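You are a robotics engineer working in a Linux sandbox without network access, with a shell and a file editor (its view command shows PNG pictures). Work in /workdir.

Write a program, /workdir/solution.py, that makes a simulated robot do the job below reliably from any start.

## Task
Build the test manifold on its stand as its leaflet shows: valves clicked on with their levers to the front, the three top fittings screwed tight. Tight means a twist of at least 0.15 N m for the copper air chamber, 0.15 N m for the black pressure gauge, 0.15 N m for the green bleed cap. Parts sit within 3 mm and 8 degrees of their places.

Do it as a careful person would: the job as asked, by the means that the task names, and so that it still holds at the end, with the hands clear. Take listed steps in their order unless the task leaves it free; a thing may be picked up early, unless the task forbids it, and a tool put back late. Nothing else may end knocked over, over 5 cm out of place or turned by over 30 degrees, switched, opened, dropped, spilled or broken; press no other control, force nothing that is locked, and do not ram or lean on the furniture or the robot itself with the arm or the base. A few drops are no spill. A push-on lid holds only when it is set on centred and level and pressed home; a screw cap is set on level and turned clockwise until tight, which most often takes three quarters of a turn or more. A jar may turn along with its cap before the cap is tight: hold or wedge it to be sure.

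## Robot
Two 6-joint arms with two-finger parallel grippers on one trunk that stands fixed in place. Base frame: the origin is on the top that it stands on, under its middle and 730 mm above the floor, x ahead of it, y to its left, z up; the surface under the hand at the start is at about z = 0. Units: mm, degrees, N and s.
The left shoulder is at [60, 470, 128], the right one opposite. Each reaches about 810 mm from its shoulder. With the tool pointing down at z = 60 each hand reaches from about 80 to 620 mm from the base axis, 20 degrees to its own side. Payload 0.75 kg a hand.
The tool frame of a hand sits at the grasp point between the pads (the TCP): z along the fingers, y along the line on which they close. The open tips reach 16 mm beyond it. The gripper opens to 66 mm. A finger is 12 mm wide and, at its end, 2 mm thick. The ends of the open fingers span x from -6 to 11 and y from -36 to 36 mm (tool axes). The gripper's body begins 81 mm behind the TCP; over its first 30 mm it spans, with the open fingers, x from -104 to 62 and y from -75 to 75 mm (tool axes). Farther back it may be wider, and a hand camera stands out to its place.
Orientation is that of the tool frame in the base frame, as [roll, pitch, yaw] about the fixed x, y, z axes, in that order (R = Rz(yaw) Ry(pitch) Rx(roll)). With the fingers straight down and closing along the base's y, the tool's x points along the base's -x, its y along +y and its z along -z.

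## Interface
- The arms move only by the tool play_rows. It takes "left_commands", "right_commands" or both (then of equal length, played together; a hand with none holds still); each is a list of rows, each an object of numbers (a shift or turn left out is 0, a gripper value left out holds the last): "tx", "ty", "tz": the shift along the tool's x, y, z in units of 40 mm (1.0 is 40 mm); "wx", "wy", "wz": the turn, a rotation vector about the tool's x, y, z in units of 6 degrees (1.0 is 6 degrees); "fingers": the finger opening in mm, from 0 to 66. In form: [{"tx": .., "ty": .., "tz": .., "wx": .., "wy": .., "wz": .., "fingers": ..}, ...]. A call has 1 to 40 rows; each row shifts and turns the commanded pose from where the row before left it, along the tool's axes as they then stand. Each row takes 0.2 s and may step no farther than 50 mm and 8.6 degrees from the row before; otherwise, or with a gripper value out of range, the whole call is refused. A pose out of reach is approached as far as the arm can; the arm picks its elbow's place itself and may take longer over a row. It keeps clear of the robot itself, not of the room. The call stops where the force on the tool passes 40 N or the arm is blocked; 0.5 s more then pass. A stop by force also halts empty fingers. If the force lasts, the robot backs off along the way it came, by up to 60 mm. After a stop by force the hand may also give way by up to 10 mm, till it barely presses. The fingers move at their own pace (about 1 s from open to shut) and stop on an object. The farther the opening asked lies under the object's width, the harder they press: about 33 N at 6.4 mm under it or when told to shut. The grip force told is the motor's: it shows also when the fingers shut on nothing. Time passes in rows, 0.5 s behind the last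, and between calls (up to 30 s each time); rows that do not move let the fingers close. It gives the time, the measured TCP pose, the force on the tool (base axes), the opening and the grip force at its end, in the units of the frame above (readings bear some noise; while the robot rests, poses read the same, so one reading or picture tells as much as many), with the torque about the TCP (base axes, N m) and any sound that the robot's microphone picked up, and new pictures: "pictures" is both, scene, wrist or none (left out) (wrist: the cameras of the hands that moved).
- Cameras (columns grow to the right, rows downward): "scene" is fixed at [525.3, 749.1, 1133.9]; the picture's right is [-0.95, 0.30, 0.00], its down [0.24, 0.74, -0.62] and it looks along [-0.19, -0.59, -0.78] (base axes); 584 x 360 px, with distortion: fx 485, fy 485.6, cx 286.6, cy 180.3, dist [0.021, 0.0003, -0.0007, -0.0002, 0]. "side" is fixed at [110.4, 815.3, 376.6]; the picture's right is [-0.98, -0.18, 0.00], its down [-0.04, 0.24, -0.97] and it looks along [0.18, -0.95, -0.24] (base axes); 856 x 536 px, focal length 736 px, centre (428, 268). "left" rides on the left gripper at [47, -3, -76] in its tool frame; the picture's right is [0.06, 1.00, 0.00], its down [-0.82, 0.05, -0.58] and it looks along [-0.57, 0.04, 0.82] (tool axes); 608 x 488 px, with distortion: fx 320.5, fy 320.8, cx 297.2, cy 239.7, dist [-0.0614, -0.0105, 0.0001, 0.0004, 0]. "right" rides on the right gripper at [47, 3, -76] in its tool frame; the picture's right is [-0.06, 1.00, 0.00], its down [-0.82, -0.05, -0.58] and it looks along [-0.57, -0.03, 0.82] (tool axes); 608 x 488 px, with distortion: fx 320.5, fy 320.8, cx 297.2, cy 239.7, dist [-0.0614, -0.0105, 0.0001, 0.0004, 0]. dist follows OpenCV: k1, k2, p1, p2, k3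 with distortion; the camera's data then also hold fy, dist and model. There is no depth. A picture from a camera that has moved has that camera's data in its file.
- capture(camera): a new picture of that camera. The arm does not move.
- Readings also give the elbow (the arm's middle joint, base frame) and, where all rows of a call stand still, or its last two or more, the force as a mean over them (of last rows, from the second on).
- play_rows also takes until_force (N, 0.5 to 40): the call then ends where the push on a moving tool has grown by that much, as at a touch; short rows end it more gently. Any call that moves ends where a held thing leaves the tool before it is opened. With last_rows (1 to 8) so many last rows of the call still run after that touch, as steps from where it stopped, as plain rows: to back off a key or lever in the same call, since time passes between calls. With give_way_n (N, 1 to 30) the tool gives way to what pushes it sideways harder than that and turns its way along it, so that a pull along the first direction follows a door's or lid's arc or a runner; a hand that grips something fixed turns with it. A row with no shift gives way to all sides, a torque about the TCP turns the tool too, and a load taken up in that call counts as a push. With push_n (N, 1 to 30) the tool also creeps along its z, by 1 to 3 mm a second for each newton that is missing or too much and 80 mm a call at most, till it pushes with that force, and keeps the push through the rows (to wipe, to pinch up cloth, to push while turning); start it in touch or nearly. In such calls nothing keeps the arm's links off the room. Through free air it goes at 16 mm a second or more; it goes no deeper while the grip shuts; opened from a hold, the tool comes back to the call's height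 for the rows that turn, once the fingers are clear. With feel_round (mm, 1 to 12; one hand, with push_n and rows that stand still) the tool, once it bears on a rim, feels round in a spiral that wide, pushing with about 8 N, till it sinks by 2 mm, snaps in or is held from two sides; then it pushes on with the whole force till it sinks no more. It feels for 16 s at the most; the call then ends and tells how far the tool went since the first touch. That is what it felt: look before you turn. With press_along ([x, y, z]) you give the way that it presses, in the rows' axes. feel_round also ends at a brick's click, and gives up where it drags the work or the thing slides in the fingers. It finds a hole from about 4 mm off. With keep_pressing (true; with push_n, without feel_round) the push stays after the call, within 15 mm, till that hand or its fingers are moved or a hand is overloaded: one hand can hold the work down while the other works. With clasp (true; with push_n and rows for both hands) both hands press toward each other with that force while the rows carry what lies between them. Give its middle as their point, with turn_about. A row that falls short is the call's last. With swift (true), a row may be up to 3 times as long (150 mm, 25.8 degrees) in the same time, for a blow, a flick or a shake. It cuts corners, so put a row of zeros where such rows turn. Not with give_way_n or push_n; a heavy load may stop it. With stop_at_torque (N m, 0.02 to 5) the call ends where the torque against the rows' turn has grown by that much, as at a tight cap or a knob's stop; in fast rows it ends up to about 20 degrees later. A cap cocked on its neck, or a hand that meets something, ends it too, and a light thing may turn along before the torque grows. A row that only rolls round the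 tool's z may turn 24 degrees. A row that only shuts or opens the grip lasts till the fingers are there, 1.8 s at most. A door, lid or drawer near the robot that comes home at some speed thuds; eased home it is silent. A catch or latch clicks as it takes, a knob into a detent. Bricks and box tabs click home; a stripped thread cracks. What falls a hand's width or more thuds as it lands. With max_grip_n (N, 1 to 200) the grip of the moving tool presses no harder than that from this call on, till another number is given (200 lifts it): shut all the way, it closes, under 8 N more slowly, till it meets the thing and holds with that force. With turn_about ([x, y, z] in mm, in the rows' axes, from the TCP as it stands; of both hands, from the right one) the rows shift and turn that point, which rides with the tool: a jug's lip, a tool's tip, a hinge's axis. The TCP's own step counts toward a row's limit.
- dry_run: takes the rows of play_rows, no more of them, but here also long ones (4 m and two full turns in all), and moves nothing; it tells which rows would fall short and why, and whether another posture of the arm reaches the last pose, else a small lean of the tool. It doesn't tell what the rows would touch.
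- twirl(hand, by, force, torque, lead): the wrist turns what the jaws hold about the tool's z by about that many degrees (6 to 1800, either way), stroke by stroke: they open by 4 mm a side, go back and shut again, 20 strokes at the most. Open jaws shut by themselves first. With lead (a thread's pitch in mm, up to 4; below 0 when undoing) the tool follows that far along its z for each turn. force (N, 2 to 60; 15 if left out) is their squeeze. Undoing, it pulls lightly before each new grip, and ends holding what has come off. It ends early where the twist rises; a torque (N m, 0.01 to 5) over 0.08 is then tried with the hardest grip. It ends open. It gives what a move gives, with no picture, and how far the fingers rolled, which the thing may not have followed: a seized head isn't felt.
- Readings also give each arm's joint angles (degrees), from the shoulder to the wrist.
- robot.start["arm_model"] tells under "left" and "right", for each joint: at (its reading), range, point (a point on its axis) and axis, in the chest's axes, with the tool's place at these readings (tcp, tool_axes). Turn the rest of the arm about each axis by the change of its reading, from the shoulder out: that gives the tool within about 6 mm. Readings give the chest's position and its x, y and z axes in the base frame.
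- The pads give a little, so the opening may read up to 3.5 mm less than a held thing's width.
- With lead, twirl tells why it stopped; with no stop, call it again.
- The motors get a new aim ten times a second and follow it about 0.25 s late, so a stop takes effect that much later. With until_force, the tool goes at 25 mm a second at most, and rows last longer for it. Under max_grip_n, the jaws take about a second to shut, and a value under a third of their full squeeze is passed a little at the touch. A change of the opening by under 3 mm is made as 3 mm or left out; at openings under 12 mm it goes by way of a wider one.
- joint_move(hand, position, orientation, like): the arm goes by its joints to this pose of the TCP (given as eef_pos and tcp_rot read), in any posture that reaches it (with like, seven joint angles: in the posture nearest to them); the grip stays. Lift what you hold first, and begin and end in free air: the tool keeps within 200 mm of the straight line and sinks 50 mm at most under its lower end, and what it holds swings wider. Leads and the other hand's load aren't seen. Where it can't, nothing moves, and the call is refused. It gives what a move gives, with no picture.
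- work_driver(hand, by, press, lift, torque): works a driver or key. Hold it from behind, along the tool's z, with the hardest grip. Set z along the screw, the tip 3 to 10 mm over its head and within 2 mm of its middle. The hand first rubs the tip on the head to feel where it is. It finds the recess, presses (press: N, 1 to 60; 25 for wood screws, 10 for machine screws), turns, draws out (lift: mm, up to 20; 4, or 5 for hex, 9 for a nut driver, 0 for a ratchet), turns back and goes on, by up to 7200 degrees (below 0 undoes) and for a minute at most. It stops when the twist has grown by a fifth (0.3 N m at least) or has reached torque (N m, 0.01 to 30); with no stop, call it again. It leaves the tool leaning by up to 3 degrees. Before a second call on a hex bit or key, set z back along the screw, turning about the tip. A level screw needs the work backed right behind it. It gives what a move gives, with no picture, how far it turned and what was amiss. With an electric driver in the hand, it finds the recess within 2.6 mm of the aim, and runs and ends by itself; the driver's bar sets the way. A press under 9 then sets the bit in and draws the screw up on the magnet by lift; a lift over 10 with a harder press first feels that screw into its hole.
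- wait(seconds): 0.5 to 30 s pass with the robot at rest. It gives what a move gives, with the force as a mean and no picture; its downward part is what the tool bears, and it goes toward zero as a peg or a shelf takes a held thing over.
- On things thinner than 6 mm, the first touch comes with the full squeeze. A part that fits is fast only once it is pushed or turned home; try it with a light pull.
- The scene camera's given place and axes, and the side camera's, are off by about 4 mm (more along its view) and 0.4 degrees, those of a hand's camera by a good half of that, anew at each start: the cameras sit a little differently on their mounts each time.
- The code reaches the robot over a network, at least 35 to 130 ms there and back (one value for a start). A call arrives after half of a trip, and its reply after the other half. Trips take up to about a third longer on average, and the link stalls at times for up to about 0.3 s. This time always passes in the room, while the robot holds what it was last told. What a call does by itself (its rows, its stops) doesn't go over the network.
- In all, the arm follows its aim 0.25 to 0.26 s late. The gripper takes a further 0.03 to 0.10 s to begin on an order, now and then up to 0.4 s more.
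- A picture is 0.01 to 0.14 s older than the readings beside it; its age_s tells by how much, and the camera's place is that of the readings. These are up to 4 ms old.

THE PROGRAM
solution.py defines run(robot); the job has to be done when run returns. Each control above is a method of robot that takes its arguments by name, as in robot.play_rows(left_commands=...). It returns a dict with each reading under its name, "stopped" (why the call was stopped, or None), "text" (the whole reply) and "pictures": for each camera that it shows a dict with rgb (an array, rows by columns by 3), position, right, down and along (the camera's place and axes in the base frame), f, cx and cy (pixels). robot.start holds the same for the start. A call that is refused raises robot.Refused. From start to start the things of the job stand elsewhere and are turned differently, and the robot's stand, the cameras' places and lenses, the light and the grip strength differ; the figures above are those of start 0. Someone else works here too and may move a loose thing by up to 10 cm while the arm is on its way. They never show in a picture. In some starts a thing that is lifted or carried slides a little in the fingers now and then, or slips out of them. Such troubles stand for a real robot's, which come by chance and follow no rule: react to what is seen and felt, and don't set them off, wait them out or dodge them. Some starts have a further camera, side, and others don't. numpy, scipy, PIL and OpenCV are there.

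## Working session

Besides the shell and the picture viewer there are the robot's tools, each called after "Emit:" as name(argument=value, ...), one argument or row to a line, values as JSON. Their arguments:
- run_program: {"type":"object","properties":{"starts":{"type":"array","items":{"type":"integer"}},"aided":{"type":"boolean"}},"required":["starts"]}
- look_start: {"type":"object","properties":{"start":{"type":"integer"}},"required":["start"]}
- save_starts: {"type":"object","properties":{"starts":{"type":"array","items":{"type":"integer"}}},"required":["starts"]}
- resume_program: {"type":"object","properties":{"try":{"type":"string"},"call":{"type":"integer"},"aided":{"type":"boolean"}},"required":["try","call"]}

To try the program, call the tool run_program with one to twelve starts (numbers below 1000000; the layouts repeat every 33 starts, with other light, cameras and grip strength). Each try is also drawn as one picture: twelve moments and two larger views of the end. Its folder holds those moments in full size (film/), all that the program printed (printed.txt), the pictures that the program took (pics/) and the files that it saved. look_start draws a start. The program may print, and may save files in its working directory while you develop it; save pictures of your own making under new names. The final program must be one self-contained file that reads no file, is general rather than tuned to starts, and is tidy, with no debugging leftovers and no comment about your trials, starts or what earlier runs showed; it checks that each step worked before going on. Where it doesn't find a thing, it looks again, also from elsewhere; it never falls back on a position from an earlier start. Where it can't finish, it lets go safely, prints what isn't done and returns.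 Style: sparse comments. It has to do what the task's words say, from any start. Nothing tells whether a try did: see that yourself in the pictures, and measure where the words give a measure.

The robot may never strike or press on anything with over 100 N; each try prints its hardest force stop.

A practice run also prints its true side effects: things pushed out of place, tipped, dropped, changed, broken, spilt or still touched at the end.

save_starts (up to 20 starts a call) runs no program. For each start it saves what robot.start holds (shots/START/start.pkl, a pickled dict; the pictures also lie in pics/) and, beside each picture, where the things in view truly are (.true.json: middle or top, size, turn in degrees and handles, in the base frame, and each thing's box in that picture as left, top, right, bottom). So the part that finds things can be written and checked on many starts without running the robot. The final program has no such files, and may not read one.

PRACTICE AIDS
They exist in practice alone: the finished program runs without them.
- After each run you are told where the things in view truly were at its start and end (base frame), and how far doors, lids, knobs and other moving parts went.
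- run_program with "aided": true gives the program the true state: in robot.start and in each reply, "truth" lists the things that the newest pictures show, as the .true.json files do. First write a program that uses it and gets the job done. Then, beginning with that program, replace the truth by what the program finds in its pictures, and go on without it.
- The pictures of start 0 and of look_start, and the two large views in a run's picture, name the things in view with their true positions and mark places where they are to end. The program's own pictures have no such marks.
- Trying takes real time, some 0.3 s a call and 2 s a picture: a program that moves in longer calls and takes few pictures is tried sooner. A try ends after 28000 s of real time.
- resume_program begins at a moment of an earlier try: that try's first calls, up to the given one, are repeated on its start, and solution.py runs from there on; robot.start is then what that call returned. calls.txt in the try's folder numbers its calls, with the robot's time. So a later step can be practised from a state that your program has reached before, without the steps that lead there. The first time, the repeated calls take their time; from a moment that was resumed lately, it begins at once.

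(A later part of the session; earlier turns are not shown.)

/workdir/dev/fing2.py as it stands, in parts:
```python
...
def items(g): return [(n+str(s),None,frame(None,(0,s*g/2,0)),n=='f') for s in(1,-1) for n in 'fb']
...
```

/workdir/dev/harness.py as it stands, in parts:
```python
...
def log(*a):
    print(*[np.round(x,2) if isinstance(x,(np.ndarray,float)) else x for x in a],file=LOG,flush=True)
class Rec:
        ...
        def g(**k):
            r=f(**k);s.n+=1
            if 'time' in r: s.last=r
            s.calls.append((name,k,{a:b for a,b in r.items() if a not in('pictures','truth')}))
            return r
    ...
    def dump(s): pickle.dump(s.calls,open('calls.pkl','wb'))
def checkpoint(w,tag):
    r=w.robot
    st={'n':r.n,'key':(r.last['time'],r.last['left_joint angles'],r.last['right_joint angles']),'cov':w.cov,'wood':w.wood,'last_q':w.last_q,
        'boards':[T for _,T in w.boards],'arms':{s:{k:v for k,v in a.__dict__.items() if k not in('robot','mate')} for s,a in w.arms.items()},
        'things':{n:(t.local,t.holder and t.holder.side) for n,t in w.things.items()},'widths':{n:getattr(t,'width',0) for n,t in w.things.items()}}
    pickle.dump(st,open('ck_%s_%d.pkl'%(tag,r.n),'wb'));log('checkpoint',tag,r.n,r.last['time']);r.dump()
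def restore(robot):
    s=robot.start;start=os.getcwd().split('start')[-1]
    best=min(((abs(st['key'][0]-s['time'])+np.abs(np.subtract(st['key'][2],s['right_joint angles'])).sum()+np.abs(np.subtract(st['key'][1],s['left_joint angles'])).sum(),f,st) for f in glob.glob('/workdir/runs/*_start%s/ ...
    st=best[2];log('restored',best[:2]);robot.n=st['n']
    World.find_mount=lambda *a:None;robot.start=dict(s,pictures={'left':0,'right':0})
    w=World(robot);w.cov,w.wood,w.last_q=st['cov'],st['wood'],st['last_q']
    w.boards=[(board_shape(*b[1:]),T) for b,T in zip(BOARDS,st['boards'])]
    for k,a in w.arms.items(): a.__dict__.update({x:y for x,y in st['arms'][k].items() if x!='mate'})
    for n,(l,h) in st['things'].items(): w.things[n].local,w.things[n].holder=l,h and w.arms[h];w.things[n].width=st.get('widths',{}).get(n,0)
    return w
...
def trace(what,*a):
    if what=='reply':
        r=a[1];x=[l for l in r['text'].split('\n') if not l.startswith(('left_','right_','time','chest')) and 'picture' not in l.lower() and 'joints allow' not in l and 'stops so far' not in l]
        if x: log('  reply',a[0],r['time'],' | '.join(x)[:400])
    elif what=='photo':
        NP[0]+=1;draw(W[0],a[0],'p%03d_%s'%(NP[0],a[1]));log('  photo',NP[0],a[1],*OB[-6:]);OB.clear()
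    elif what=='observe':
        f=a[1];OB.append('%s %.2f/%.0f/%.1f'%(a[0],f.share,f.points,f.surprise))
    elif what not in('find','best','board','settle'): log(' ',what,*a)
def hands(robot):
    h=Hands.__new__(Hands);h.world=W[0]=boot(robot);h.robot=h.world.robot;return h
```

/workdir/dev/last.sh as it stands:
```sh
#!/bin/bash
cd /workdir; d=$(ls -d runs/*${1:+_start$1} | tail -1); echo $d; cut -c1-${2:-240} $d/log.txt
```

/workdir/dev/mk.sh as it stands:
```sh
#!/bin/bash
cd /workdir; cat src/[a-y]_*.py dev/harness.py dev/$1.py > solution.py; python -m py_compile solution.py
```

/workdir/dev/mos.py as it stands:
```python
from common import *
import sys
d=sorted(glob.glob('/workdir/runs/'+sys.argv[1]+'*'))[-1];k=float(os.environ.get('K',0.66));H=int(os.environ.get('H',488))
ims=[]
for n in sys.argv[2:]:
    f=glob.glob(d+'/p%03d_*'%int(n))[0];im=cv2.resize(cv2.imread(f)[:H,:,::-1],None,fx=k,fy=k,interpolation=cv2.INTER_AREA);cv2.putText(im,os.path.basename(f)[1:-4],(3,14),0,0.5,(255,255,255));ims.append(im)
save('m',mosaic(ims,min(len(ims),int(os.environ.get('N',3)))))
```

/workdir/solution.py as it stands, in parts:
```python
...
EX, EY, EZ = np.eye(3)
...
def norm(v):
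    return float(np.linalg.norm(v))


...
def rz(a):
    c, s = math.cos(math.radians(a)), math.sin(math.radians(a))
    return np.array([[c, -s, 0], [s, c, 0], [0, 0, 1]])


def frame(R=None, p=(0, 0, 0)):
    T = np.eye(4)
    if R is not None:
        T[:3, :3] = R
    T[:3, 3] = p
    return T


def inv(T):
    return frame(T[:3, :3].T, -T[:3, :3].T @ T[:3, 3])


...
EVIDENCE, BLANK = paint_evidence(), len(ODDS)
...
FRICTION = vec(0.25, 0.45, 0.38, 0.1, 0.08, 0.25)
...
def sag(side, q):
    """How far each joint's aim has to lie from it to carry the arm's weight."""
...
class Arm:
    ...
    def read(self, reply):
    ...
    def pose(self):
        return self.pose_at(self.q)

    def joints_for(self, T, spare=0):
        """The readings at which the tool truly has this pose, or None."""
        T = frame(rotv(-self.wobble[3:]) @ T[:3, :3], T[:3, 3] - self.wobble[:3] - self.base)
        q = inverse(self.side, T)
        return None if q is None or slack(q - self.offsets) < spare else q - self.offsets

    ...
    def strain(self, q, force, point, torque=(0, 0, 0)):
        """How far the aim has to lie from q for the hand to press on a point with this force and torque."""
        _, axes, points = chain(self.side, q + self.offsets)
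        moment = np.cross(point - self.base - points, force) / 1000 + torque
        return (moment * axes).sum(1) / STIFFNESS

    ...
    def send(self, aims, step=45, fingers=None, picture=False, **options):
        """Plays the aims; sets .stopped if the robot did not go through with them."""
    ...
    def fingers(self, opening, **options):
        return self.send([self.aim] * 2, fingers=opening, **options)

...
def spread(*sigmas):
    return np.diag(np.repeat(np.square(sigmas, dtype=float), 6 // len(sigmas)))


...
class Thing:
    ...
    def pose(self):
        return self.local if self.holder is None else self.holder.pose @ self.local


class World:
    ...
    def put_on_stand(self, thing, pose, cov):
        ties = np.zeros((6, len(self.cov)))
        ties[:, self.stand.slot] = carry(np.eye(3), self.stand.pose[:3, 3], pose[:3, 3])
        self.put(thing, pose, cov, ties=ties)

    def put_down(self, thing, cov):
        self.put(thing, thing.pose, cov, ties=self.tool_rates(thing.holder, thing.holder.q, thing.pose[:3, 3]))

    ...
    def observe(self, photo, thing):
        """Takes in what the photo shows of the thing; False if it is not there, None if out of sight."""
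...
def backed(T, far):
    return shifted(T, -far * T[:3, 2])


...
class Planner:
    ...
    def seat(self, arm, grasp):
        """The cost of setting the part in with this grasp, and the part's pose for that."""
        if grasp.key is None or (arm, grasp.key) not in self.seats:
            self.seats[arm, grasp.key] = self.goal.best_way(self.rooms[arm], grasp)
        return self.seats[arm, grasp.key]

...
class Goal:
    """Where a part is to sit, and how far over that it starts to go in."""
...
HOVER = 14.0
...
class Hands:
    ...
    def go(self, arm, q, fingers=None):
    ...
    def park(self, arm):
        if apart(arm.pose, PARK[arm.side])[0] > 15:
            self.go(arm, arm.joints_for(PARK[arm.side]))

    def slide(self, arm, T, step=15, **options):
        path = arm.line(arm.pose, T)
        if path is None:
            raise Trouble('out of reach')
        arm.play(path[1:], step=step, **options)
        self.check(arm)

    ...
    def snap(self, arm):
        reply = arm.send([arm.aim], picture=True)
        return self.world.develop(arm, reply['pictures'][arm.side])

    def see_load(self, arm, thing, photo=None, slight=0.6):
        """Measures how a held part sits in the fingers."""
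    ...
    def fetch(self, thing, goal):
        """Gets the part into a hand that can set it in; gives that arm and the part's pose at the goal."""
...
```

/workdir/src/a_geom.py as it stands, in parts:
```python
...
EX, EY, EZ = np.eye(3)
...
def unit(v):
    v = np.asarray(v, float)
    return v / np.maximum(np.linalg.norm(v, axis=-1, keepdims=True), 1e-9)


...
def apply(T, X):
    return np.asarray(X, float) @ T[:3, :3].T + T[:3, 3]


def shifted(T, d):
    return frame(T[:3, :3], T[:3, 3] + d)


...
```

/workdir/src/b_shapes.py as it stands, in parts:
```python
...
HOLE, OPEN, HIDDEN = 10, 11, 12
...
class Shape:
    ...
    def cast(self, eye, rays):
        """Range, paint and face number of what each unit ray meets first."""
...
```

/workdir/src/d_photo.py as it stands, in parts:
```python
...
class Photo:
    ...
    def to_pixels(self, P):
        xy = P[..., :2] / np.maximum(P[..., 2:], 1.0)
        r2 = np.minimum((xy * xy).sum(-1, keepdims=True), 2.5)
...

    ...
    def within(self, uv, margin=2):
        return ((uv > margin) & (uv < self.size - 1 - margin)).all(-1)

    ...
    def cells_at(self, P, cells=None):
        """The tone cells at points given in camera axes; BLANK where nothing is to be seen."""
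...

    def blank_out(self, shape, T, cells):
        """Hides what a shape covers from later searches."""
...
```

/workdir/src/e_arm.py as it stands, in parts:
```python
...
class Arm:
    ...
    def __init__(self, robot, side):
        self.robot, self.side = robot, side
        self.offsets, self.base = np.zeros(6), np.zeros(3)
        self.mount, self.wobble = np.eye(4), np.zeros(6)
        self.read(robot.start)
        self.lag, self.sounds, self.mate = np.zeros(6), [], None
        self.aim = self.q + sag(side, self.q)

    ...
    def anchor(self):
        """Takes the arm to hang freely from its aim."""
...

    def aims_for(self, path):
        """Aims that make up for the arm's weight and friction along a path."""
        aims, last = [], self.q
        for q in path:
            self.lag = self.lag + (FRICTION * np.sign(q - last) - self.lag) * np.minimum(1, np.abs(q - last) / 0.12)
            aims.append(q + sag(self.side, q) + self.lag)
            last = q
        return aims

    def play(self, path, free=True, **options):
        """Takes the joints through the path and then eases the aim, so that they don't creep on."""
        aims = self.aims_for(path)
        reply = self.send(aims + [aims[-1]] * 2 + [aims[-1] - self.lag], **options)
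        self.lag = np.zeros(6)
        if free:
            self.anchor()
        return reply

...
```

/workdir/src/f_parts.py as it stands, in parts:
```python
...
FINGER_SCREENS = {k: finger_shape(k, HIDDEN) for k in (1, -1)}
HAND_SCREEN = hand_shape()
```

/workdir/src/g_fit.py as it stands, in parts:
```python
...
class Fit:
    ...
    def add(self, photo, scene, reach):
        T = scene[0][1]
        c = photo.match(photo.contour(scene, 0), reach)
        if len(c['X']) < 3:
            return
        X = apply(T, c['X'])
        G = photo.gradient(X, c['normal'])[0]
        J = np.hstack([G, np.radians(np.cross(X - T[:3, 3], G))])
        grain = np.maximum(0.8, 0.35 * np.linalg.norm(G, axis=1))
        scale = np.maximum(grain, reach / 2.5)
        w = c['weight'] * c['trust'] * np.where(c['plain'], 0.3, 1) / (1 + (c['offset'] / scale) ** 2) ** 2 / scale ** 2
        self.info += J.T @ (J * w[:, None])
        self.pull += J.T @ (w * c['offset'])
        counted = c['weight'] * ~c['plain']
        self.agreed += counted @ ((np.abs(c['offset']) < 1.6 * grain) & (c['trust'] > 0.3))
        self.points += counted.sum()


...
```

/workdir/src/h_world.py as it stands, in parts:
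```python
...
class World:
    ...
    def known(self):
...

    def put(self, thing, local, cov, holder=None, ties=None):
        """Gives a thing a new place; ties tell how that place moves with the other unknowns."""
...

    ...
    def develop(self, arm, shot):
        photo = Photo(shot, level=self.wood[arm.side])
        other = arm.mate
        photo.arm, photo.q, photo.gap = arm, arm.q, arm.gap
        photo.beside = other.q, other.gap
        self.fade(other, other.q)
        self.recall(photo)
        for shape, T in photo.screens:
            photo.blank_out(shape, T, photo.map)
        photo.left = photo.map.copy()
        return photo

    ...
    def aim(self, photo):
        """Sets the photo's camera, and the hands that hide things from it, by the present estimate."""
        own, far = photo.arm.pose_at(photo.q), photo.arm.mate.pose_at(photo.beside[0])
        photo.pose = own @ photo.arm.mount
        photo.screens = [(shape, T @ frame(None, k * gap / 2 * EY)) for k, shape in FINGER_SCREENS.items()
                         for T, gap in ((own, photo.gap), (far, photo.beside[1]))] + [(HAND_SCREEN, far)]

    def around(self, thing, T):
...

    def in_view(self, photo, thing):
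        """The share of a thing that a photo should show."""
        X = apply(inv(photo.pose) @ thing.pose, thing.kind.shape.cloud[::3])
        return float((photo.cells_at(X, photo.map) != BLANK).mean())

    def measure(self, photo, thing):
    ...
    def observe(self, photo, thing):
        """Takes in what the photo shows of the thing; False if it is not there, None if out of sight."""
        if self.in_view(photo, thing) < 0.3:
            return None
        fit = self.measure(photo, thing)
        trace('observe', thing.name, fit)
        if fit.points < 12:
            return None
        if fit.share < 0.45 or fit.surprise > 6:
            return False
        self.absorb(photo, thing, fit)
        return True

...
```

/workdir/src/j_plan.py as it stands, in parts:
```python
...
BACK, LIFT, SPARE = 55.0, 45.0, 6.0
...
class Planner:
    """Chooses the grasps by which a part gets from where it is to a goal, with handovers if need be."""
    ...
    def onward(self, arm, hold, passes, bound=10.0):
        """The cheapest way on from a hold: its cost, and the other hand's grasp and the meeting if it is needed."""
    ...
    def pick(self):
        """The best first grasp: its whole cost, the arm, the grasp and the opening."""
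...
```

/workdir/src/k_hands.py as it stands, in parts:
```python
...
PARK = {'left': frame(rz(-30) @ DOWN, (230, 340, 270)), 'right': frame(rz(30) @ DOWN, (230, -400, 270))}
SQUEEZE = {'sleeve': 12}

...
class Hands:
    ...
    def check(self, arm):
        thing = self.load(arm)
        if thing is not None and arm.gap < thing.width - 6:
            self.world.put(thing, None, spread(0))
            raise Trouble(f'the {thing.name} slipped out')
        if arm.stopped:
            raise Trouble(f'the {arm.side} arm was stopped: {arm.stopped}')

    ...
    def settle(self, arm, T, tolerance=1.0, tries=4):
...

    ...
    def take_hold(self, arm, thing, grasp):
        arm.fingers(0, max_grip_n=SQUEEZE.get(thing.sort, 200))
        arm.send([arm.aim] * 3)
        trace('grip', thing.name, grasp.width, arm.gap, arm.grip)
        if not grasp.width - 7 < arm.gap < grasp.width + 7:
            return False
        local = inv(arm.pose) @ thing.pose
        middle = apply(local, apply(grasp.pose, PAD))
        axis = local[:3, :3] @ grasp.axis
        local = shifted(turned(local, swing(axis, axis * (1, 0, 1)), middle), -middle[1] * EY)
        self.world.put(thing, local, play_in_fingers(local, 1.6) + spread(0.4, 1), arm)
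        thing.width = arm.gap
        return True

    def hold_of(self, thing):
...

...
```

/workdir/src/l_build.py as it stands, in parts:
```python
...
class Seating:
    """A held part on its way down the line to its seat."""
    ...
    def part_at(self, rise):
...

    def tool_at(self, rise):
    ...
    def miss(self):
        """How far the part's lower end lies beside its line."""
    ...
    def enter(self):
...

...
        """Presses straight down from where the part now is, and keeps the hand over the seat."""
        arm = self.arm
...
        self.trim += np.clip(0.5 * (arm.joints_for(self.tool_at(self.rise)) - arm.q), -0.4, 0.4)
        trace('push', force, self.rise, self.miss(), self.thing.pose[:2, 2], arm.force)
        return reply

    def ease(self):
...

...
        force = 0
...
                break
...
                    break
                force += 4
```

```bash
/workdir/dev/last.sh "" 200
```

```text
runs/015_start4
restored (np.float64(0.0), '/workdir/runs/010_start4/ck_survey_20.pkl')
===== red
  pick red 0.35 right (13.3, 25, -15, 0, 14)
  photo 1 pick red 0.91/123/1.0
  grip red 26.6 24.6 32.5
  photo 2 load red 0.97/98/2.0
  onward 0.26 None [-0.05  0.41 35.45] [-0.23 -0.09 -0.97]
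checkpoint hover 34 74.7
  photo 3 load stand 0.87/170/1.3 red 0.97/96/0.2
  peck [0 0] [0.34 0.27] [-0.18  0.06] -2.96 [ 0.2 -0.4 -2.1]
  push 6 14.45 [-0.36 -0.2 ] [ 0. -0.] [0.72 0.39 0.  ]
  push 10 12.14 [-0.21 -0.18] [ 0. -0.] [1.21 1.3  3.06]
  push 15 7.64 [-1.04 -0.26] [0.01 0.  ] [1.93 2.92 4.56]
  push 20 4.52 [-0.86 -0.17] [0. 0.] [ 0.15  1.1  15.02]
  reply right 90.2 heard: snap
  push 25 0.5 [-1.35 -0.29] [0.01 0.  ] [ 1.92  3.02 17.72]
  push 25 0.36 [-0.87 -0.24] [-0.  0.] [-1.15 -0.22 23.02]
eased 0.64 [-0.93 -0.24]
  photo 4 load red 0.96/93/0.2
seen 0.74 [-0.23  0.  ] [ 8.47  0.3  34.25] [-0.24  0.   -0.97]
  photo 5 done stand 0.83/194/1.0 red 0.93/109/0.5
final [-0.64 79.71 66.52] [-0. -0.  1.] [-1.    0.01 -0.  ]
checkpoint red 50 99.5
===== yellow
  pick yellow 1.1 left (13.3, -25, 75, 0, 7)
  photo 6 pick yellow 0.86/130/0.9
  grip yellow 26.6 24.3 33.2
  photo 7 load yellow 0.70/102/1.4
  onward 1.11 (13.3, 25, 0, 0, 14) [ -2.53   6.71 -24.49] [ 0.34 -0.89 -0.3 ]
  photo 8 load yellow 0.77/101/0.7
  photo 9 load yellow 0.75/99/1.3
  photo 10 load yellow 0.65/105/0.9
  grip yellow 26.6 25.1 33.0
  photo 11 load yellow 0.92/129/1.3
  photo 12 load yellow 0.67/79/1.3
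  onward 0.0 None [ 0.52  0.36 32.98] [-0.02 -0.01 -1.  ]
checkpoint hover 77 161.8
  photo 13 load stand 0.66/291/1.2 yellow 0.97/77/0.4
  peck [0 0] [-0.5  -0.12] [0.56 0.46] -5.14 [ 0.5  0.1 -0.2]
  push 6 11.85 [0.43 0.71] [ 0. -0.] [-0.44 -0.79  3.58]
  push 10 8.45 [0.38 0.5 ] [ 0. -0.] [1.12 0.56 4.11]
  push 15 5.97 [0.12 0.17] [ 0. -0.] [1.01 1.   9.79]
  reply right 174.3 heard: snap
  push 20 0.63 [-0.86 -0.41] [0. 0.] [ 1.19  1.53 13.58]
  push 20 0.13 [-0.27 -0.18] [0. 0.] [-0.24 -0.64 20.69]
eased 0.33 [-0.16 -0.29]
  photo 14 load yellow 0.99/71/0.5
seen 0.87 [-0.51 -0.06] [ 0.12  0.29 32.36] [-0.02 -0.   -1.  ]
  photo 15 done stand 0.65/275/1.1 yellow 0.92/98/0.6
final [-0.22 -0.17 66.45] [0. 0. 1.] [-1.   -0.01  0.  ]
checkpoint yel 91 183.0
===== blue
  pick blue 1.42 right (15.9, -2, -30, 0, 13)
  photo 16 pick blue 0.95/116/0.7
  grip blue 31.8 30.8 32.6
  photo 17 load blue 0.82/101/0.8
  onward 1.18 None [3.13 1.03 6.08] [-0.49 -0.12 -0.87]
checkpoint hover 102 205.5
  photo 18 load stand 0.89/167/0.9 blue 0.82/99/0.2
  peck [0 0] [0.65 0.21] [2.37 2.77] 0.11 [ 1.  -1.  -0.3]
  peck [0 0] [0.65 0.21] [3.71 4.56] -0.55 [-0.1 -0.2  6.3]
  peck [0 0] [-0.44  1.08] [0.44 0.54] -1.65 [-1.5 -0.6  0. ]
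  peck [0 0] [-0.44  1.08] [0.46 0.33] -5.66 [ 2.3  1.3 -2.2]
  push 6 13.01 [0.36 0.19] [-0.01 -0.  ] [ 3.1   1.91 -0.21]
  push 10 10.96 [-2.13 -0.38] [0.01 0.  ] [2.93 2.21 2.31]
  push 15 7.46 [-1.96 -0.6 ] [0.01 0.  ] [1.29 2.2  6.75]
  push 20 5.28 [-1.83 -0.6 ] [0.01 0.01] [-1.66  1.43 14.52]
  push 25 2.86 [-1.12 -0.17] [ 0. -0.] [-1.48  1.13 18.88]
  reply right 237.9 heard: snap
  push 30 -0.78 [-0.94 -0.36] [0.01 0.  ] [ 0.7   2.15 21.66]
  push 30 -2.44 [-0.01 -0.09] [ 0. -0.] [-3.11 -0.24 25.32]
eased -2.07 [-0.1  -0.14]
  photo 19 load blue 0.78/89/1.0
seen -0.42 [-0.48  0.07] [-0.61  0.29  5.42] [-0.51 -0.01 -0.86]
  photo 20 done stand 0.80/233/0.7 blue 0.96/113/0.4
final [ -0.25 -80.11  65.03] [ 0.01 -0.    1.  ] [-1.   -0.04  0.01]
checkpoint blu 128 248.0
===== pipe 1
  pick pipe 1 1.4 right (7.6, 33, -30, 0)
  photo 21 pick pipe 1 0.89/69/0.9
  grip pipe 1 15.2 14.6 33.0
  photo 22 load pipe 1 1.00/79/0.9
  onward 1.07 None [-0.54 -1.11 40.11] [ 0.34  0.35 -0.88]
checkpoint hover 140 273.4
  photo 23 load pipe 1 0.98/71/0.4
  peck [0 0] [0.18 0.38] [ 0.3  -0.58] -2.17 [-0.5 -1.  -1. ]
  peck [0 0] [0.18 0.38] [0.95 0.02] -5.34 [-1.5 -0.1 -1. ]
  push 6 13.06 [ 0.02 -0.58] [0.   0.01] [0.7  1.18 1.24]
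  push 10 6.32 [-2.18 -3.31] [0.01 0.02] [0.5  1.21 1.17]
  push 15 0.63 [-2.19 -2.58] [0.01 0.01] [ 0.17  0.97 11.41]
  push 20 -0.07 [-0.03 -0.45] [-0. -0.] [-0.68  0.25 18.65]
  push 25 -2.69 [-1.5  -1.45] [0. 0.] [-1.03 -0.68 20.4 ]
  push 30 -11.16 [-2.33 -2.68] [0.01 0.02] [ 0.45  1.12 20.52]
  push 35 -21.54 [-3.47 -3.97] [0.02 0.02] [ 1.83  2.15 23.1 ]
  push 40 -42.07 [-9.87 -9.6 ] [0.04 0.04] [ 2.18  3.85 21.96]
  reply right 298.7 stops so far: 1, the hardest at 48 N | stopped in row 7 (right hand): the force on the tool passed its limit at 48 N (the readings are from after the stop); the commanded pose is n
  push 45 -51.32 [-8.89 -9.01] [0.02 0.03] [-4.44 -4.58 42.39]
  reply right 301.2 stops so far: 2, the hardest at 48 N | stopped in row 10 (right hand): the force on the tool passed its limit at 46 N (the readings are from after the stop); the commanded pose is 
  push 45 -51.4 [-7.81 -7.57] [0.02 0.02] [-2.5 -1.7  4.4]
  reply right 302.4 stops so far: 2, the hardest at 48 N
eased -51.3 [-7.81 -7.57]
  reply right 303.2 stops so far: 2, the hardest at 48 N
  photo 24 load pipe 1 0.17/48/1.0 pipe 1 0.35/40/1.3
seen -51.3 [-7.81 -7.67] [18.74  0.14 35.45] [-0.48  0.01 -0.88]
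  reply right 304.6 stops so far: 2, the hardest at 48 N
  reply right 307.4 stops so far: 2, the hardest at 48 N
  reply right 308.2 stops so far: 2, the hardest at 48 N
  photo 25 done stand 0.69/63/0.5 pipe 1 0.39/47/1.0
final [-6.28 73.05 78.86] [0.01 0.02 1.  ] [ 1.    0.01 -0.01]
checkpoint pip 161 308.2
```

```bash
cd /workdir
python - <<'E'
p='src/l_build.py';s=open(p).read()
s=s.replace('''    def push(self, force, rows=3):
        """Presses straight down from where the part now is, and keeps the hand over the seat."""
        arm = self.arm
        q = arm.joints_for(self.tool_at(self.rise - 1.5))
        aim = q + sag(arm.side, q) + arm.strain(q, -force * EZ, self.part_at(self.rise)[:3, 3]) + self.trim
        reply = arm.send([aim] * rows, step=6)
''','''    def push(self, force, ahead=1.5):
        """Presses straight down from where the part now is, and keeps the hand over the seat."""
        arm = self.arm
        here, q = (arm.joints_for(self.tool_at(self.rise - depth)) for depth in (0, ahead))
        lag = FRICTION * np.clip((q - here) / ahead / 0.03, -1, 1)
        aim = q + sag(arm.side, q) + lag + arm.strain(q, -force * EZ, self.part_at(self.rise)[:3, 3]) + self.trim
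        reply = arm.send([aim] * 3, step=5)
''')
s+='''
    def lower(self, most):
        """Feeds the part down its line, with more force only where it sticks."""
        force = 0
        for _ in range(30):
            before = self.rise
            reply = self.push(force, np.clip(before, 1.5, 12))
            if 'snap' in reply['text'] or self.arm.stopped:
                break
            if before - self.rise < 1.5:
                if force >= most:
                    break
                force += 4
'''
open(p,'w').write(s)
p='dev/harness.py';s=open(p).read()
s=s.replace("and 'joints allow' not in l]","and 'joints allow' not in l and 'stops so far' not in l]")
open(p,'w').write(s)
E
cat > dev/exp_seat.py <<'E'
def run(robot):
    h=hands(robot);w=h.world;T=w.things
    steps=[('pipe 2',0,130,20,['yellow']),('pipe 3',-80,130,20,['blue']),('sleeve 1',80,127,80,['pipe 1']),('sleeve 2',-80,127,80,['pipe 3']),('header',0,192,20,['pipe 1','pipe 2','pipe 3'])]
    w.put_on_stand(T['pipe 1'],w.stand.pose@frame(None,(0,80,130)),spread(0.7,0.7,0.2,0.5,0.5,0.1))
    try:
      for n,y,z,en,base in steps:
        t=T[n];g=Goal(t,w.stand,frame(rz(90),(0,y,z)),en,[T[b] for b in base])
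        if t.holder is None and norm(t.pose[:3,3]-g.pose[:3,3])<8: continue
        log('=====',n)
        a,v=h.fetch(t,g);h.park(a.mate);S=Seating(h,a,t,g,v)
        h.go(a,a.joints_for(S.tool_at(g.entry+HOVER+10)))
        checkpoint(w,'hover')
        if not S.enter(): break
        S.lower(8 if n!='header' else 16)
        S.ease();log('eased',S.rise,S.miss());h.see_load(a,t,slight=2);log('seen',S.rise,S.miss(),t.local[:3,3],t.local[:3,2])
        a.fingers(t.width+14);w.put_down(t,spread(1.5,3));h.slide(a,backed(a.pose,50),10)
        ph=h.snap(a);w.observe(ph,w.stand);w.observe(ph,t);trace('photo',ph,'done');M=inv(w.stand.pose)@t.pose;log('final',M[:3,3],M[:3,2],M[:3,0])
        checkpoint(w,n[:3])
    finally: w.robot.dump()
E
dev/mk.sh exp_seat
```

```text
(no output)
```

Emit:
resume_program(
  try="015_start4",
  call=161,
)

```text
start 4: the program crashed; ended at 349 s after 16 calls; force stops 2, the hardest at 48 N; side effects: manifold pipe is still touched; picture: runs/016_start4/film.png
truly, at the start (base frame, mm): copper pipe middle [487.0, 110.0, 62.0], turned -86.0 degrees; copper pipe middle [431.0, 105.0, 62.0], turned -86.0 degrees; copper pipe middle [376.0, 101.0, 62.0], turned -86.0 degrees; foam pipe sleeve middle [176.0, -192.0, 27.0], turned -20.0 degrees; foam pipe sleeve middle [450.0, -142.0, 16.0], turned -94.0 degrees; brass header middle [408.0, -454.0, 44.0], turned -178.0 degrees; red shut-off valve middle [402.0, 21.0, 47.0], turned -86.0 degrees; yellow shut-off valve middle [207.0, 29.0, 19.0], turned 137.0 degrees; blue shut-off valve middle [477.0, 27.0, 47.0], turned -86.0 degrees; copper air chamber middle [265.0, -261.0, 14.0], turned -19.0 degrees; black pressure gauge middle [242.0, -198.0, 19.0], turned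 -123.0 degrees; green bleed cap middle [439.0, -210.0, 14.0], turned 101.0 degrees; pipe peg board middle [376.0, 61.0, 15.0], turned -86.0 degrees; fittings peg board middle [348.0, -445.0, 11.0], turned -82.0 degrees; blue touch-up pot middle [355.0, 275.0, 24.0], turned -90.0 degrees; owners label middle [470.0, 285.0, 75.0], turned -90.0 degrees
truly, at the end (base frame, mm): copper pipe middle [487.0, 109.0, 62.0], turned -86.0 degrees; copper pipe middle [232.0, 37.0, 212.0], turned -30.0 degrees; copper pipe middle [361.0, -109.0, 130.0], turned -79.0 degrees; foam pipe sleeve middle [176.0, -192.0, 27.0], turned -20.0 degrees; foam pipe sleeve middle [450.0, -142.0, 16.0], turned -94.0 degrees; brass header middle [408.0, -454.0, 44.0], turned -178.0 degrees; red shut-off valve middle [354.0, -110.0, 65.0], turned -91.0 degrees; yellow shut-off valve middle [354.0, -190.0, 65.0], turned -90.0 degrees; blue shut-off valve middle [353.0, -270.0, 65.0], turned -88.0 degrees; copper air chamber middle [265.0, -261.0, 14.0], turned -19.0 degrees; black pressure gauge middle [242.0, -198.0, 19.0], turned -123.0 degrees; green bleed cap middle [439.0, -210.0, 14.0], turned 101.0 degrees; pipe peg board middle [375.0, 61.0, 15.0], turned -86.0 degrees; red key box middle [260.0, 275.0, 15.0], turned -87.0 degrees; blue touch-up pot middle [355.0, 275.0, 24.0], turned -90.0 degrees; owners label middle [470.0, 285.0, 75.0], turned -90.0 degrees
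Traceback (most recent call last):
  File "solution.py", line 1863, in run
    a,v=h.fetch(t,g);h.park(a.mate);S=Seating(h,a,t,g,v)
        ~~~~~~~^^^^^
  File "solution.py", line 1685, in fetch
    self.hand_over(arm, thing, grasp, meeting)
    ~~~~~~~~~~~~~~^^^^^^^^^^^^^^^^^^^^^^^^^^^^
  File "solution.py", line 1653, in hand_over
    raise Trouble(f'the {thing.name} is not seen in the hand')
<run_path>.Trouble: the pipe 2 is not seen in the hand
```

```bash
/workdir/dev/last.sh "" 160
```

```text
runs/016_start4
restored (np.float64(0.0), '/workdir/runs/015_start4/ck_pip_161.pkl')
===== pipe 2
  pick pipe 2 1.64 left (7.6, 33, -15, 0)
  photo 1 pick pipe 2 0.97/61/1.0
  grip pipe 2 15.2 14.6 32.6
  photo 2 load pipe 2 1.00/75/1.3
  onward 1.59 (7.6, -33, 180, 0) [ 0.69 -0.48 38.36] [ 0.16 -0.17 -0.97]
  photo 3 load pipe 2 0.79/76/0.6
  photo 4 load
```

```bash
cd /workdir/dev; H=400 K=0.8 python mos.py 016 2 3 4
```

```text
(no output)
```

View /workdir/v/m.png

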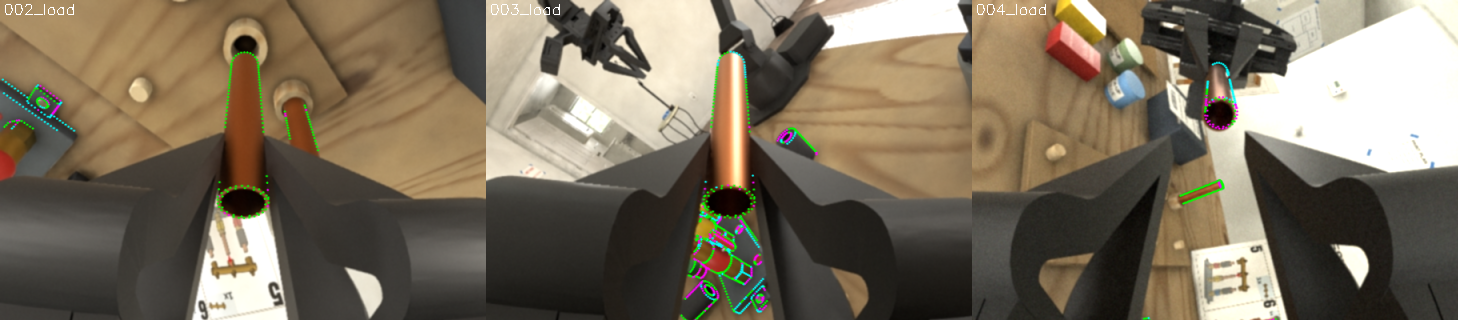

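```bash
cd /workdir; python - <<'E'
p='src/h_world.py';s=open(p).read()
s=s.replace('''        for shape, T in photo.screens:
            photo.blank_out(shape, T, photo.map)
        photo.left = photo.map.copy()
''','''        for shape, T in photo.screens[:2]:
            photo.blank_out(shape, T, photo.map)
        photo.left = photo.map.copy()
        if not any(thing.holder is other for thing in self.known()):
            for shape, T in photo.screens[2:]:
                photo.blank_out(shape, T, photo.left)
''')
s=s.replace('''        photo.screens = [(shape, T @ frame(None, k * gap / 2 * EY)) for k, shape in FINGER_SCREENS.items()
                         for T, gap in ((own, photo.gap), (far, photo.beside[1]))] + [(HAND_SCREEN, far)]
''','''        photo.screens = [(shape, T @ frame(None, k * gap / 2 * EY)) for T, gap in ((own, photo.gap), (far, photo.beside[1]))
                         for k, shape in FINGER_SCREENS.items()] + [(HAND_SCREEN, far)]
''')
s=s.replace('''        X = apply(inv(photo.pose) @ thing.pose, thing.kind.shape.cloud[::3])
        return float((photo.cells_at(X, photo.map) != BLANK).mean())
''','''        cloud = thing.kind.skin
        X = apply(inv(photo.pose) @ thing.pose, cloud[::1 + len(cloud) // 60])
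        shown = (X[:, 2] > 25) & photo.within(photo.to_pixels(X))
        if shown.any():
            shown &= photo.cast(photo.screens + self.around(thing, thing.pose), unit(X))[0] > np.linalg.norm(X, axis=1) - 3
        return float(shown.mean())
''').replace("if self.in_view(photo, thing) < 0.3:","if self.in_view(photo, thing) < 0.2:")
open(p,'w').write(s)
p='src/g_fit.py';s=open(p).read()
s=s.replace("counted = c['weight'] * ~c['plain']","counted = c['weight'] * np.where(c['plain'], 0.4 * (c['paint'] == HOLE).any(0), 1)")
open(p,'w').write(s)
E
dev/mk.sh exp_seat
```

```text
(no output)
```

Emit:
resume_program(
  try="015_start4",
  call=161,
)

```text
start 4: the program crashed; ended at 554 s after 127 calls; force stops 0; side effects: manifold lagging is still touched; picture: runs/017_start4/film.png
truly, at the start (base frame, mm): copper pipe middle [487.0, 110.0, 62.0], turned -86.0 degrees; copper pipe middle [431.0, 105.0, 62.0], turned -86.0 degrees; copper pipe middle [376.0, 101.0, 62.0], turned -86.0 degrees; foam pipe sleeve middle [176.0, -192.0, 27.0], turned -20.0 degrees; foam pipe sleeve middle [450.0, -142.0, 16.0], turned -94.0 degrees; brass header middle [408.0, -454.0, 44.0], turned -178.0 degrees; red shut-off valve middle [402.0, 21.0, 47.0], turned -86.0 degrees; yellow shut-off valve middle [207.0, 29.0, 19.0], turned 137.0 degrees; blue shut-off valve middle [477.0, 27.0, 47.0], turned -86.0 degrees; copper air chamber middle [265.0, -261.0, 14.0], turned -19.0 degrees; black pressure gauge middle [242.0, -198.0, 19.0], turned -123.0 degrees; green bleed cap middle [439.0, -210.0, 14.0], turned 101.0 degrees; pipe peg board middle [376.0, 61.0, 15.0], turned -86.0 degrees; fittings peg board middle [348.0, -445.0, 11.0], turned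 -82.0 degrees; blue touch-up pot middle [355.0, 275.0, 24.0], turned -90.0 degrees; owners label middle [470.0, 285.0, 75.0], turned -90.0 degrees
truly, at the end (base frame, mm): copper pipe middle [360.0, -270.0, 130.0], turned 78.0 degrees; copper pipe middle [360.0, -190.0, 130.0], turned 91.0 degrees; copper pipe middle [361.0, -109.0, 130.0], turned -79.0 degrees; foam pipe sleeve middle [176.0, -192.0, 27.0], turned -20.0 degrees; foam pipe sleeve middle [449.0, -141.0, 16.0], turned -93.0 degrees; brass header middle [408.0, -454.0, 44.0], turned -178.0 degrees; red shut-off valve middle [354.0, -110.0, 65.0], turned -91.0 degrees; yellow shut-off valve middle [354.0, -190.0, 65.0], turned -90.0 degrees; blue shut-off valve middle [353.0, -270.0, 65.0], turned -88.0 degrees; copper air chamber middle [265.0, -261.0, 14.0], turned -19.0 degrees; black pressure gauge middle [242.0, -198.0, 19.0], turned -123.0 degrees; green bleed cap middle [439.0, -210.0, 14.0], turned 101.0 degrees; leaflet middle [642.0, -182.0, 133.0], turned -90.0 degrees; pipe peg board middle [375.0, 61.0, 15.0], turned -86.0 degrees; yellow knob box middle [260.0, 365.0, 18.0], turned -87.0 degrees; red key box middle [260.0, 275.0, 15.0], turned -87.0 degrees
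Traceback (most recent call last):
  File "solution.py", line 1870, in run
    a,v=h.fetch(t,g);h.park(a.mate);S=Seating(h,a,t,g,v)
        ~~~~~~~^^^^^
  File "solution.py", line 1683, in fetch
    self.pick(arm, thing, grasp, opening)
    ~~~~~~~~~^^^^^^^^^^^^^^^^^^^^^^^^^^^^
  File "solution.py", line 1649, in pick
    raise Trouble(f'the {thing.name} was missed')
<run_path>.Trouble: the sleeve 1 was missed
```

```bash
/workdir/dev/last.sh "" 130
```

```text
runs/017_start4
restored (np.float64(0.0), '/workdir/runs/015_start4/ck_pip_161.pkl')
===== pipe 2
  pick pipe 2 1.64 left (7.6, 33, -15, 0)
  photo 1 pick pipe 2 0.94/67/1.0
  grip pipe 2 15.2 14.6 32.9
  photo 2 load pipe 2 1.00/84/1.5
  onward 1.58 (7.6, -33, 180, 0) [ 2.58 -2.52 42.32] [ 0.18 -0.17 -0.97]
  photo 3 load pipe 2 0.76/85/0.8
  photo 4 load pipe 2 0.50/56/0.7
  photo 5 load pipe 2 0.52/62/0.6
  grip pipe 2 15.2 14.6 32.8
  photo 6 load pipe 2 0.70/69/0.9
  photo 7 load pipe 2 0.60/64/1.2
  onward 0.0 None [  2.1   -2.76 -38.34] [-0.02  0.02  1.  ]
checkpoint hover 189 375.2
  photo 8 load stand 0.60/89/1.2 yellow 0.87/96/0.6 pipe 2 0.76/57/0.7
  peck [0 0] [0.36 0.59] [0.38 0.82] -4.0 [-2.  -0.9 -1.9]
  push 0 5.14 [1.   1.81] [0.01 0.01] [0.29 0.41 0.59]
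  push 0 2.77 [0.94 1.76] [0. 0.] [-0.25  0.58  3.8 ]
  push 0 2.27 [0.93 1.76] [0. 0.] [0.53 1.03 3.42]
  push 4 1.1 [0.45 1.14] [-0.  0.] [ 1.16  1.9  10.36]
  push 8 1.0 [0.24 0.84] [-0.  0.] [ 0.76  1.08 11.45]
eased 1.22 [0.08 0.5 ]
  photo 9 load pipe 2 0.83/46/0.6
seen 2.13 [0.01 1.08] [ 2.82  0.46 36.97] [-0.04  0.    1.  ]
  photo 10 done stand 0.58/108/0.8 pipe 2 0.78/43/0.7
final [  0.63   0.08 132.77] [ 0.02  0.02 -1.  ] [1.   0.01 0.02]
checkpoint pip 205 398.5
===== pipe 3
  pick pipe 3 1.64 left (7.6, 33, -15, 0)
  photo 11 pick pipe 3 0.93/67/0.9
  grip pipe 3 15.2 14.6 33.0
  photo 12 load pipe 3 0.98/82/1.4
  onward 1.59 (7.6, -33, 180, 0) [ 0.34 -0.21 38.65] [ 0.21 -0.11 -0.97]
  photo 13 load pipe 3 0.75/82/1.0
  photo 14 load pipe 3 0.58/54/0.6
  photo 15 load pipe 3 0.63/59/1.1
  grip pipe 3 15.2 14.6 33.1
  photo 16 load pipe 3 0.68/71/0.6
  photo 17 load pipe 3 0.67/63/0.9
  onward 0.0 None [  1.59  -2.09 -39.64] [-0.02  0.01  1.  ]
checkpoint hover 232 463.0
  photo 18 load stand 0.71/146/0.5 blue 0.90/101/0.6 pipe 3 0.94/57/0.8
  peck [0 0] [0.91 1.19] [1.72 1.35] 1.71 [1.6 1.3 7.6]
  peck [0 0] [0.91 1.19] [2.62 2.04] 1.56 [0.  1.1 9.5]
  peck [0 0] [0.6  0.33] [3.26 1.67] 1.62 [0.1 0.2 6.3]
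  peck [0 0] [0.6  0.33] [3.58 1.83] 1.5 [-0.6 -1.3  8.1]
  peck [1.4 0. ] [0.22 0.63] [1.21 1.47] 1.6 [-2.  -0.2  5.4]
  peck [1.4 0. ] [0.22 0.63] [3.34 2.7 ] 1.53 [ 0.2  0.6 10.2]
  peck [0.43 1.33] [1.91 1.4 ] [2.09 1.62] 1.35 [0.  0.3 4.1]
  peck [0.43 1.33] [1.91 1.4 ] [3.1  2.32] 1.29 [ 0.  1. 10.]
  photo 19 load stand 0.69/151/1.1 blue 0.89/101/0.7 pipe 3 0.94/59/1.1
  peck [-1.13  0.82] [-0.22 -0.64] [ 0.68 -0.94] -3.76 [ 1.1 -0.2 -0.7]
  push 0 5.63 [ 0.39 -0.59] [-0. -0.] [ 0.42 -0.45  1.12]
  push 0 1.75 [ 0.68 -0.76] [ 0. -0.] [ 0.53 -0.31  5.4 ]
  push 0 1.75 [ 0.68 -0.76] [ 0. -0.] [1.08 0.06 7.83]
  push 4 1.61 [ 0.86 -0.52] [ 0. -0.] [ 0.6  -0.9   8.52]
  push 8 1.61 [ 0.86 -0.52] [ 0. -0.] [ 0.74 -1.18 13.9 ]
eased 1.77 [ 0.22 -1.26]
  photo 20 load pipe 3 0.92/47/0.3
seen 2.18 [ 0.17 -1.15] [ 2.97  0.36 38.22] [-0.01 -0.    1.  ]
  photo 21 done stand 0.70/149/0.3 pipe 3 0.86/47/0.7
final [ -0.84 -80.45 131.96] [-0.01 -0.   -1.  ] [ 0.97 -0.26 -0.  ]
checkpoint pip 279 537.0
===== sleeve 1
  pick sleeve 1 2.55 right (16.8, 15, -90, 0)
  photo 22 pick sleeve 1 1.00/60/0.8
  grip sleeve 1 33.6 22.7 9.5
```

```bash
cd /workdir; python - <<'E'
p='src/k_hands.py';s=open(p).read()
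s=s.replace("SQUEEZE = {'sleeve': 12}","SQUEEZE = {'sleeve': 8}")
s=s.replace("arm.gap < thing.width - 6","arm.gap < thing.gap - 7")
s=s.replace("if not grasp.width - 7 < arm.gap < grasp.width + 7:","if not grasp.width - (18 if thing.sort == 'sleeve' else 7) < arm.gap < grasp.width + 7:")
s=s.replace("thing.width = arm.gap\n","thing.width, thing.gap = grasp.width, arm.gap\n")
open(p,'w').write(s)
p='src/e_arm.py';s=open(p).read()
s=s.replace("self.lag, self.sounds, self.mate = np.zeros(6), [], None","self.lag, self.friction, self.mate = np.zeros(6), FRICTION, None")
s=s.replace("(FRICTION * np.sign(q - last) - self.lag)","(self.friction * np.sign(q - last) - self.lag)")
s=s.replace('''        aims = self.aims_for(path)
        reply = self.send(aims + [aims[-1]] * 2 + [aims[-1] - self.lag], **options)
        self.lag = np.zeros(6)
        if free:
            self.anchor()
''','''        way, aims = path[-1] - self.q, self.aims_for(path)
        telling = np.sign(self.lag) * (np.abs(way) > 0.2) * (np.abs(way).max() < 8)
        reply = self.send(aims + [aims[-1]] * 2 + [aims[-1] - self.lag], **options)
        self.lag = np.zeros(6)
        if free:
            self.friction = np.clip(self.friction + 0.1 * telling * np.clip(path[-1] - self.q, -0.4, 0.4), 0, 2 * FRICTION)
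            trace('rest', self.side, way, path[-1] - self.q)
            self.anchor()
''')
open(p,'w').write(s)
p='src/l_build.py';s=open(p).read()
s=s.replace("lag = FRICTION * np.clip","lag = arm.friction * np.clip")
open(p,'w').write(s)
p='dev/harness.py';s=open(p).read()
s=s.replace("'widths':{n:getattr(t,'width',0) for n,t in w.things.items()}}","'widths':{n:getattr(t,'width',0) for n,t in w.things.items()},'gaps':{n:getattr(t,'gap',0) for n,t in w.things.items()}}")
s=s.replace("w.things[n].width=st.get('widths',{}).get(n,0)","w.things[n].width=st.get('widths',{}).get(n,0);w.things[n].gap=st.get('gaps',{}).get(n,0)")
s=s.replace("    elif what not in('find'","    elif what=='rest': RS.append(a);pickle.dump(RS,open('rest.pkl','wb'))\n    elif what not in('find'").replace("OB=[]","OB=[];RS=[]")
open(p,'w').write(s)
p='dev/exp_seat.py';s=open(p).read()
s=s.replace("    w.put_on_stand(T['pipe 1']","    0 and w.put_on_stand(T['pipe 1']")
open(p,'w').write(s)
E
dev/mk.sh exp_seat
```

```text
(no output)
```

Emit:
resume_program(
  try="017_start4",
  call=279,
)

```text
start 4: the program crashed; ended at 571 s after 16 calls; force stops 0; side effects: manifold lagging is still touched; picture: runs/018_start4/film.png
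truly, at the start (base frame, mm): copper pipe middle [487.0, 110.0, 62.0], turned -86.0 degrees; copper pipe middle [431.0, 105.0, 62.0], turned -86.0 degrees; copper pipe middle [376.0, 101.0, 62.0], turned -86.0 degrees; foam pipe sleeve middle [176.0, -192.0, 27.0], turned -20.0 degrees; foam pipe sleeve middle [450.0, -142.0, 16.0], turned -94.0 degrees; brass header middle [408.0, -454.0, 44.0], turned -178.0 degrees; red shut-off valve middle [402.0, 21.0, 47.0], turned -86.0 degrees; yellow shut-off valve middle [207.0, 29.0, 19.0], turned 137.0 degrees; blue shut-off valve middle [477.0, 27.0, 47.0], turned -86.0 degrees; copper air chamber middle [265.0, -261.0, 14.0], turned -19.0 degrees; black pressure gauge middle [242.0, -198.0, 19.0], turned -123.0 degrees; green bleed cap middle [439.0, -210.0, 14.0], turned 101.0 degrees; pipe peg board middle [376.0, 61.0, 15.0], turned -86.0 degrees; fittings peg board middle [348.0, -445.0, 11.0], turned -82.0 degrees; blue touch-up pot middle [355.0, 275.0, 24.0], turned -90.0 degrees; owners label middle [470.0, 285.0, 75.0], turned -90.0 degrees
truly, at the end (base frame, mm): copper pipe middle [360.0, -270.0, 130.0], turned 79.0 degrees; copper pipe middle [360.0, -190.0, 130.0], turned 91.0 degrees; copper pipe middle [361.0, -109.0, 130.0], turned -79.0 degrees; foam pipe sleeve middle [176.0, -192.0, 27.0], turned -20.0 degrees; foam pipe sleeve middle [238.0, -6.0, 212.0], turned -63.0 degrees; brass header middle [408.0, -454.0, 44.0], turned -178.0 degrees; red shut-off valve middle [354.0, -110.0, 65.0], turned -91.0 degrees; yellow shut-off valve middle [354.0, -190.0, 65.0], turned -90.0 degrees; blue shut-off valve middle [353.0, -270.0, 65.0], turned -88.0 degrees; copper air chamber middle [265.0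, -261.0, 14.0], turned -19.0 degrees; black pressure gauge middle [242.0, -198.0, 19.0], turned -123.0 degrees; green bleed cap middle [439.0, -210.0, 14.0], turned 101.0 degrees; pipe peg board middle [375.0, 61.0, 15.0], turned -86.0 degrees; red key box middle [260.0, 275.0, 15.0], turned -87.0 degrees; blue touch-up pot middle [355.0, 275.0, 24.0], turned -90.0 degrees; owners label middle [470.0, 285.0, 75.0], turned -90.0 degrees
Traceback (most recent call last):
  File "solution.py", line 1874, in run
    a,v=h.fetch(t,g);h.park(a.mate);S=Seating(h,a,t,g,v)
        ~~~~~~~^^^^^
  File "solution.py", line 1695, in fetch
    self.hand_over(arm, thing, grasp, meeting)
    ~~~~~~~~~~~~~~^^^^^^^^^^^^^^^^^^^^^^^^^^^^
  File "solution.py", line 1663, in hand_over
    raise Trouble(f'the {thing.name} is not seen in the hand')
<run_path>.Trouble: the sleeve 1 is not seen in the hand
```

```bash
/workdir/dev/last.sh "" 130
```

```text
runs/018_start4
restored (np.float64(1.1000000000000587), '/workdir/runs/017_start4/ck_pip_279.pkl')
===== sleeve 1
  pick sleeve 1 2.55 right (16.8, 15, -90, 0)
  photo 1 pick sleeve 1 1.00/60/0.7
  grip sleeve 1 33.6 24.0 5.6
  photo 2 load sleeve 1 0.32/53/1.0 sleeve 1 0.50/43/2.3
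  onward 2.27 (16.8, -15, 90, 0) [-15.62  -0.89  17.68] [ 1.   -0.03 -0.05]
  photo 3 load sleeve 1 0.48/43/0.7
  photo 4 load sleeve 1 0.34/84/0.8 sleeve 1 0.41/83/0.3
```

```bash
cd /workdir/dev; H=400 K=0.8 N=4 K=0.62 python mos.py 018 1 2 3 4
```

```text
(no output)
```

View /workdir/v/m.png

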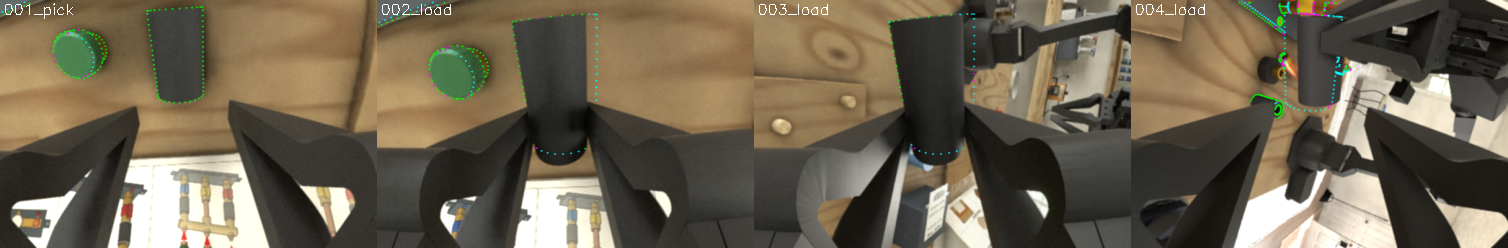

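```bash
cd /workdir; cat > dev/exp_slv.py <<'E'
def run(robot):
    h=hands(robot);w=h.world;T=w.things;t=T['sleeve 1']
    g=Goal(t,w.stand,frame(rz(90),(0,80,127)),80,[T['pipe 1']]);P=Planner(w,t,g);c,a,gr,op=P.pick()
    h.park(a.mate);h.go(a,a.joints_for(backed(t.pose@gr.pose,BACK)),op);w.observe(h.snap(a),t);G=t.pose@gr.pose
    h.slide(a,G);h.settle(a,G,1);D=[]
    for o in (30,):
        a.fingers(o);a.send([a.aim]*5);log(o,a.gap,a.grip)
    w.put(t,inv(a.pose)@t.pose,spread(1,2),a);t.gap=a.gap;t.width=33.6
    h.slide(a,shifted(a.pose,45*EZ));log(a.gap,a.grip)
    ph=h.snap(a);trace('photo',ph,'own');D.append((ph.soft,ph.pose,ph.f,ph.centre,ph.dist,t.pose,a.pose))
    c,g2,M=P.onward(a,h.hold_of(t),2);h.go(a,a.joints_for(M@inv(t.local)));b=a.mate;log(a.gap,a.grip)
    for far in (55,):
        h.go(b,b.joints_for(backed(t.pose@g2.pose,far)),g2.opening);ph=h.snap(b);trace('photo',ph,'mate');D.append((ph.soft,ph.pose,ph.f,ph.centre,ph.dist,t.pose,a.pose))
    pickle.dump(D,open('slv.pkl','wb'));w.robot.dump()
E
dev/mk.sh exp_slv
```

```text
(no output)
```

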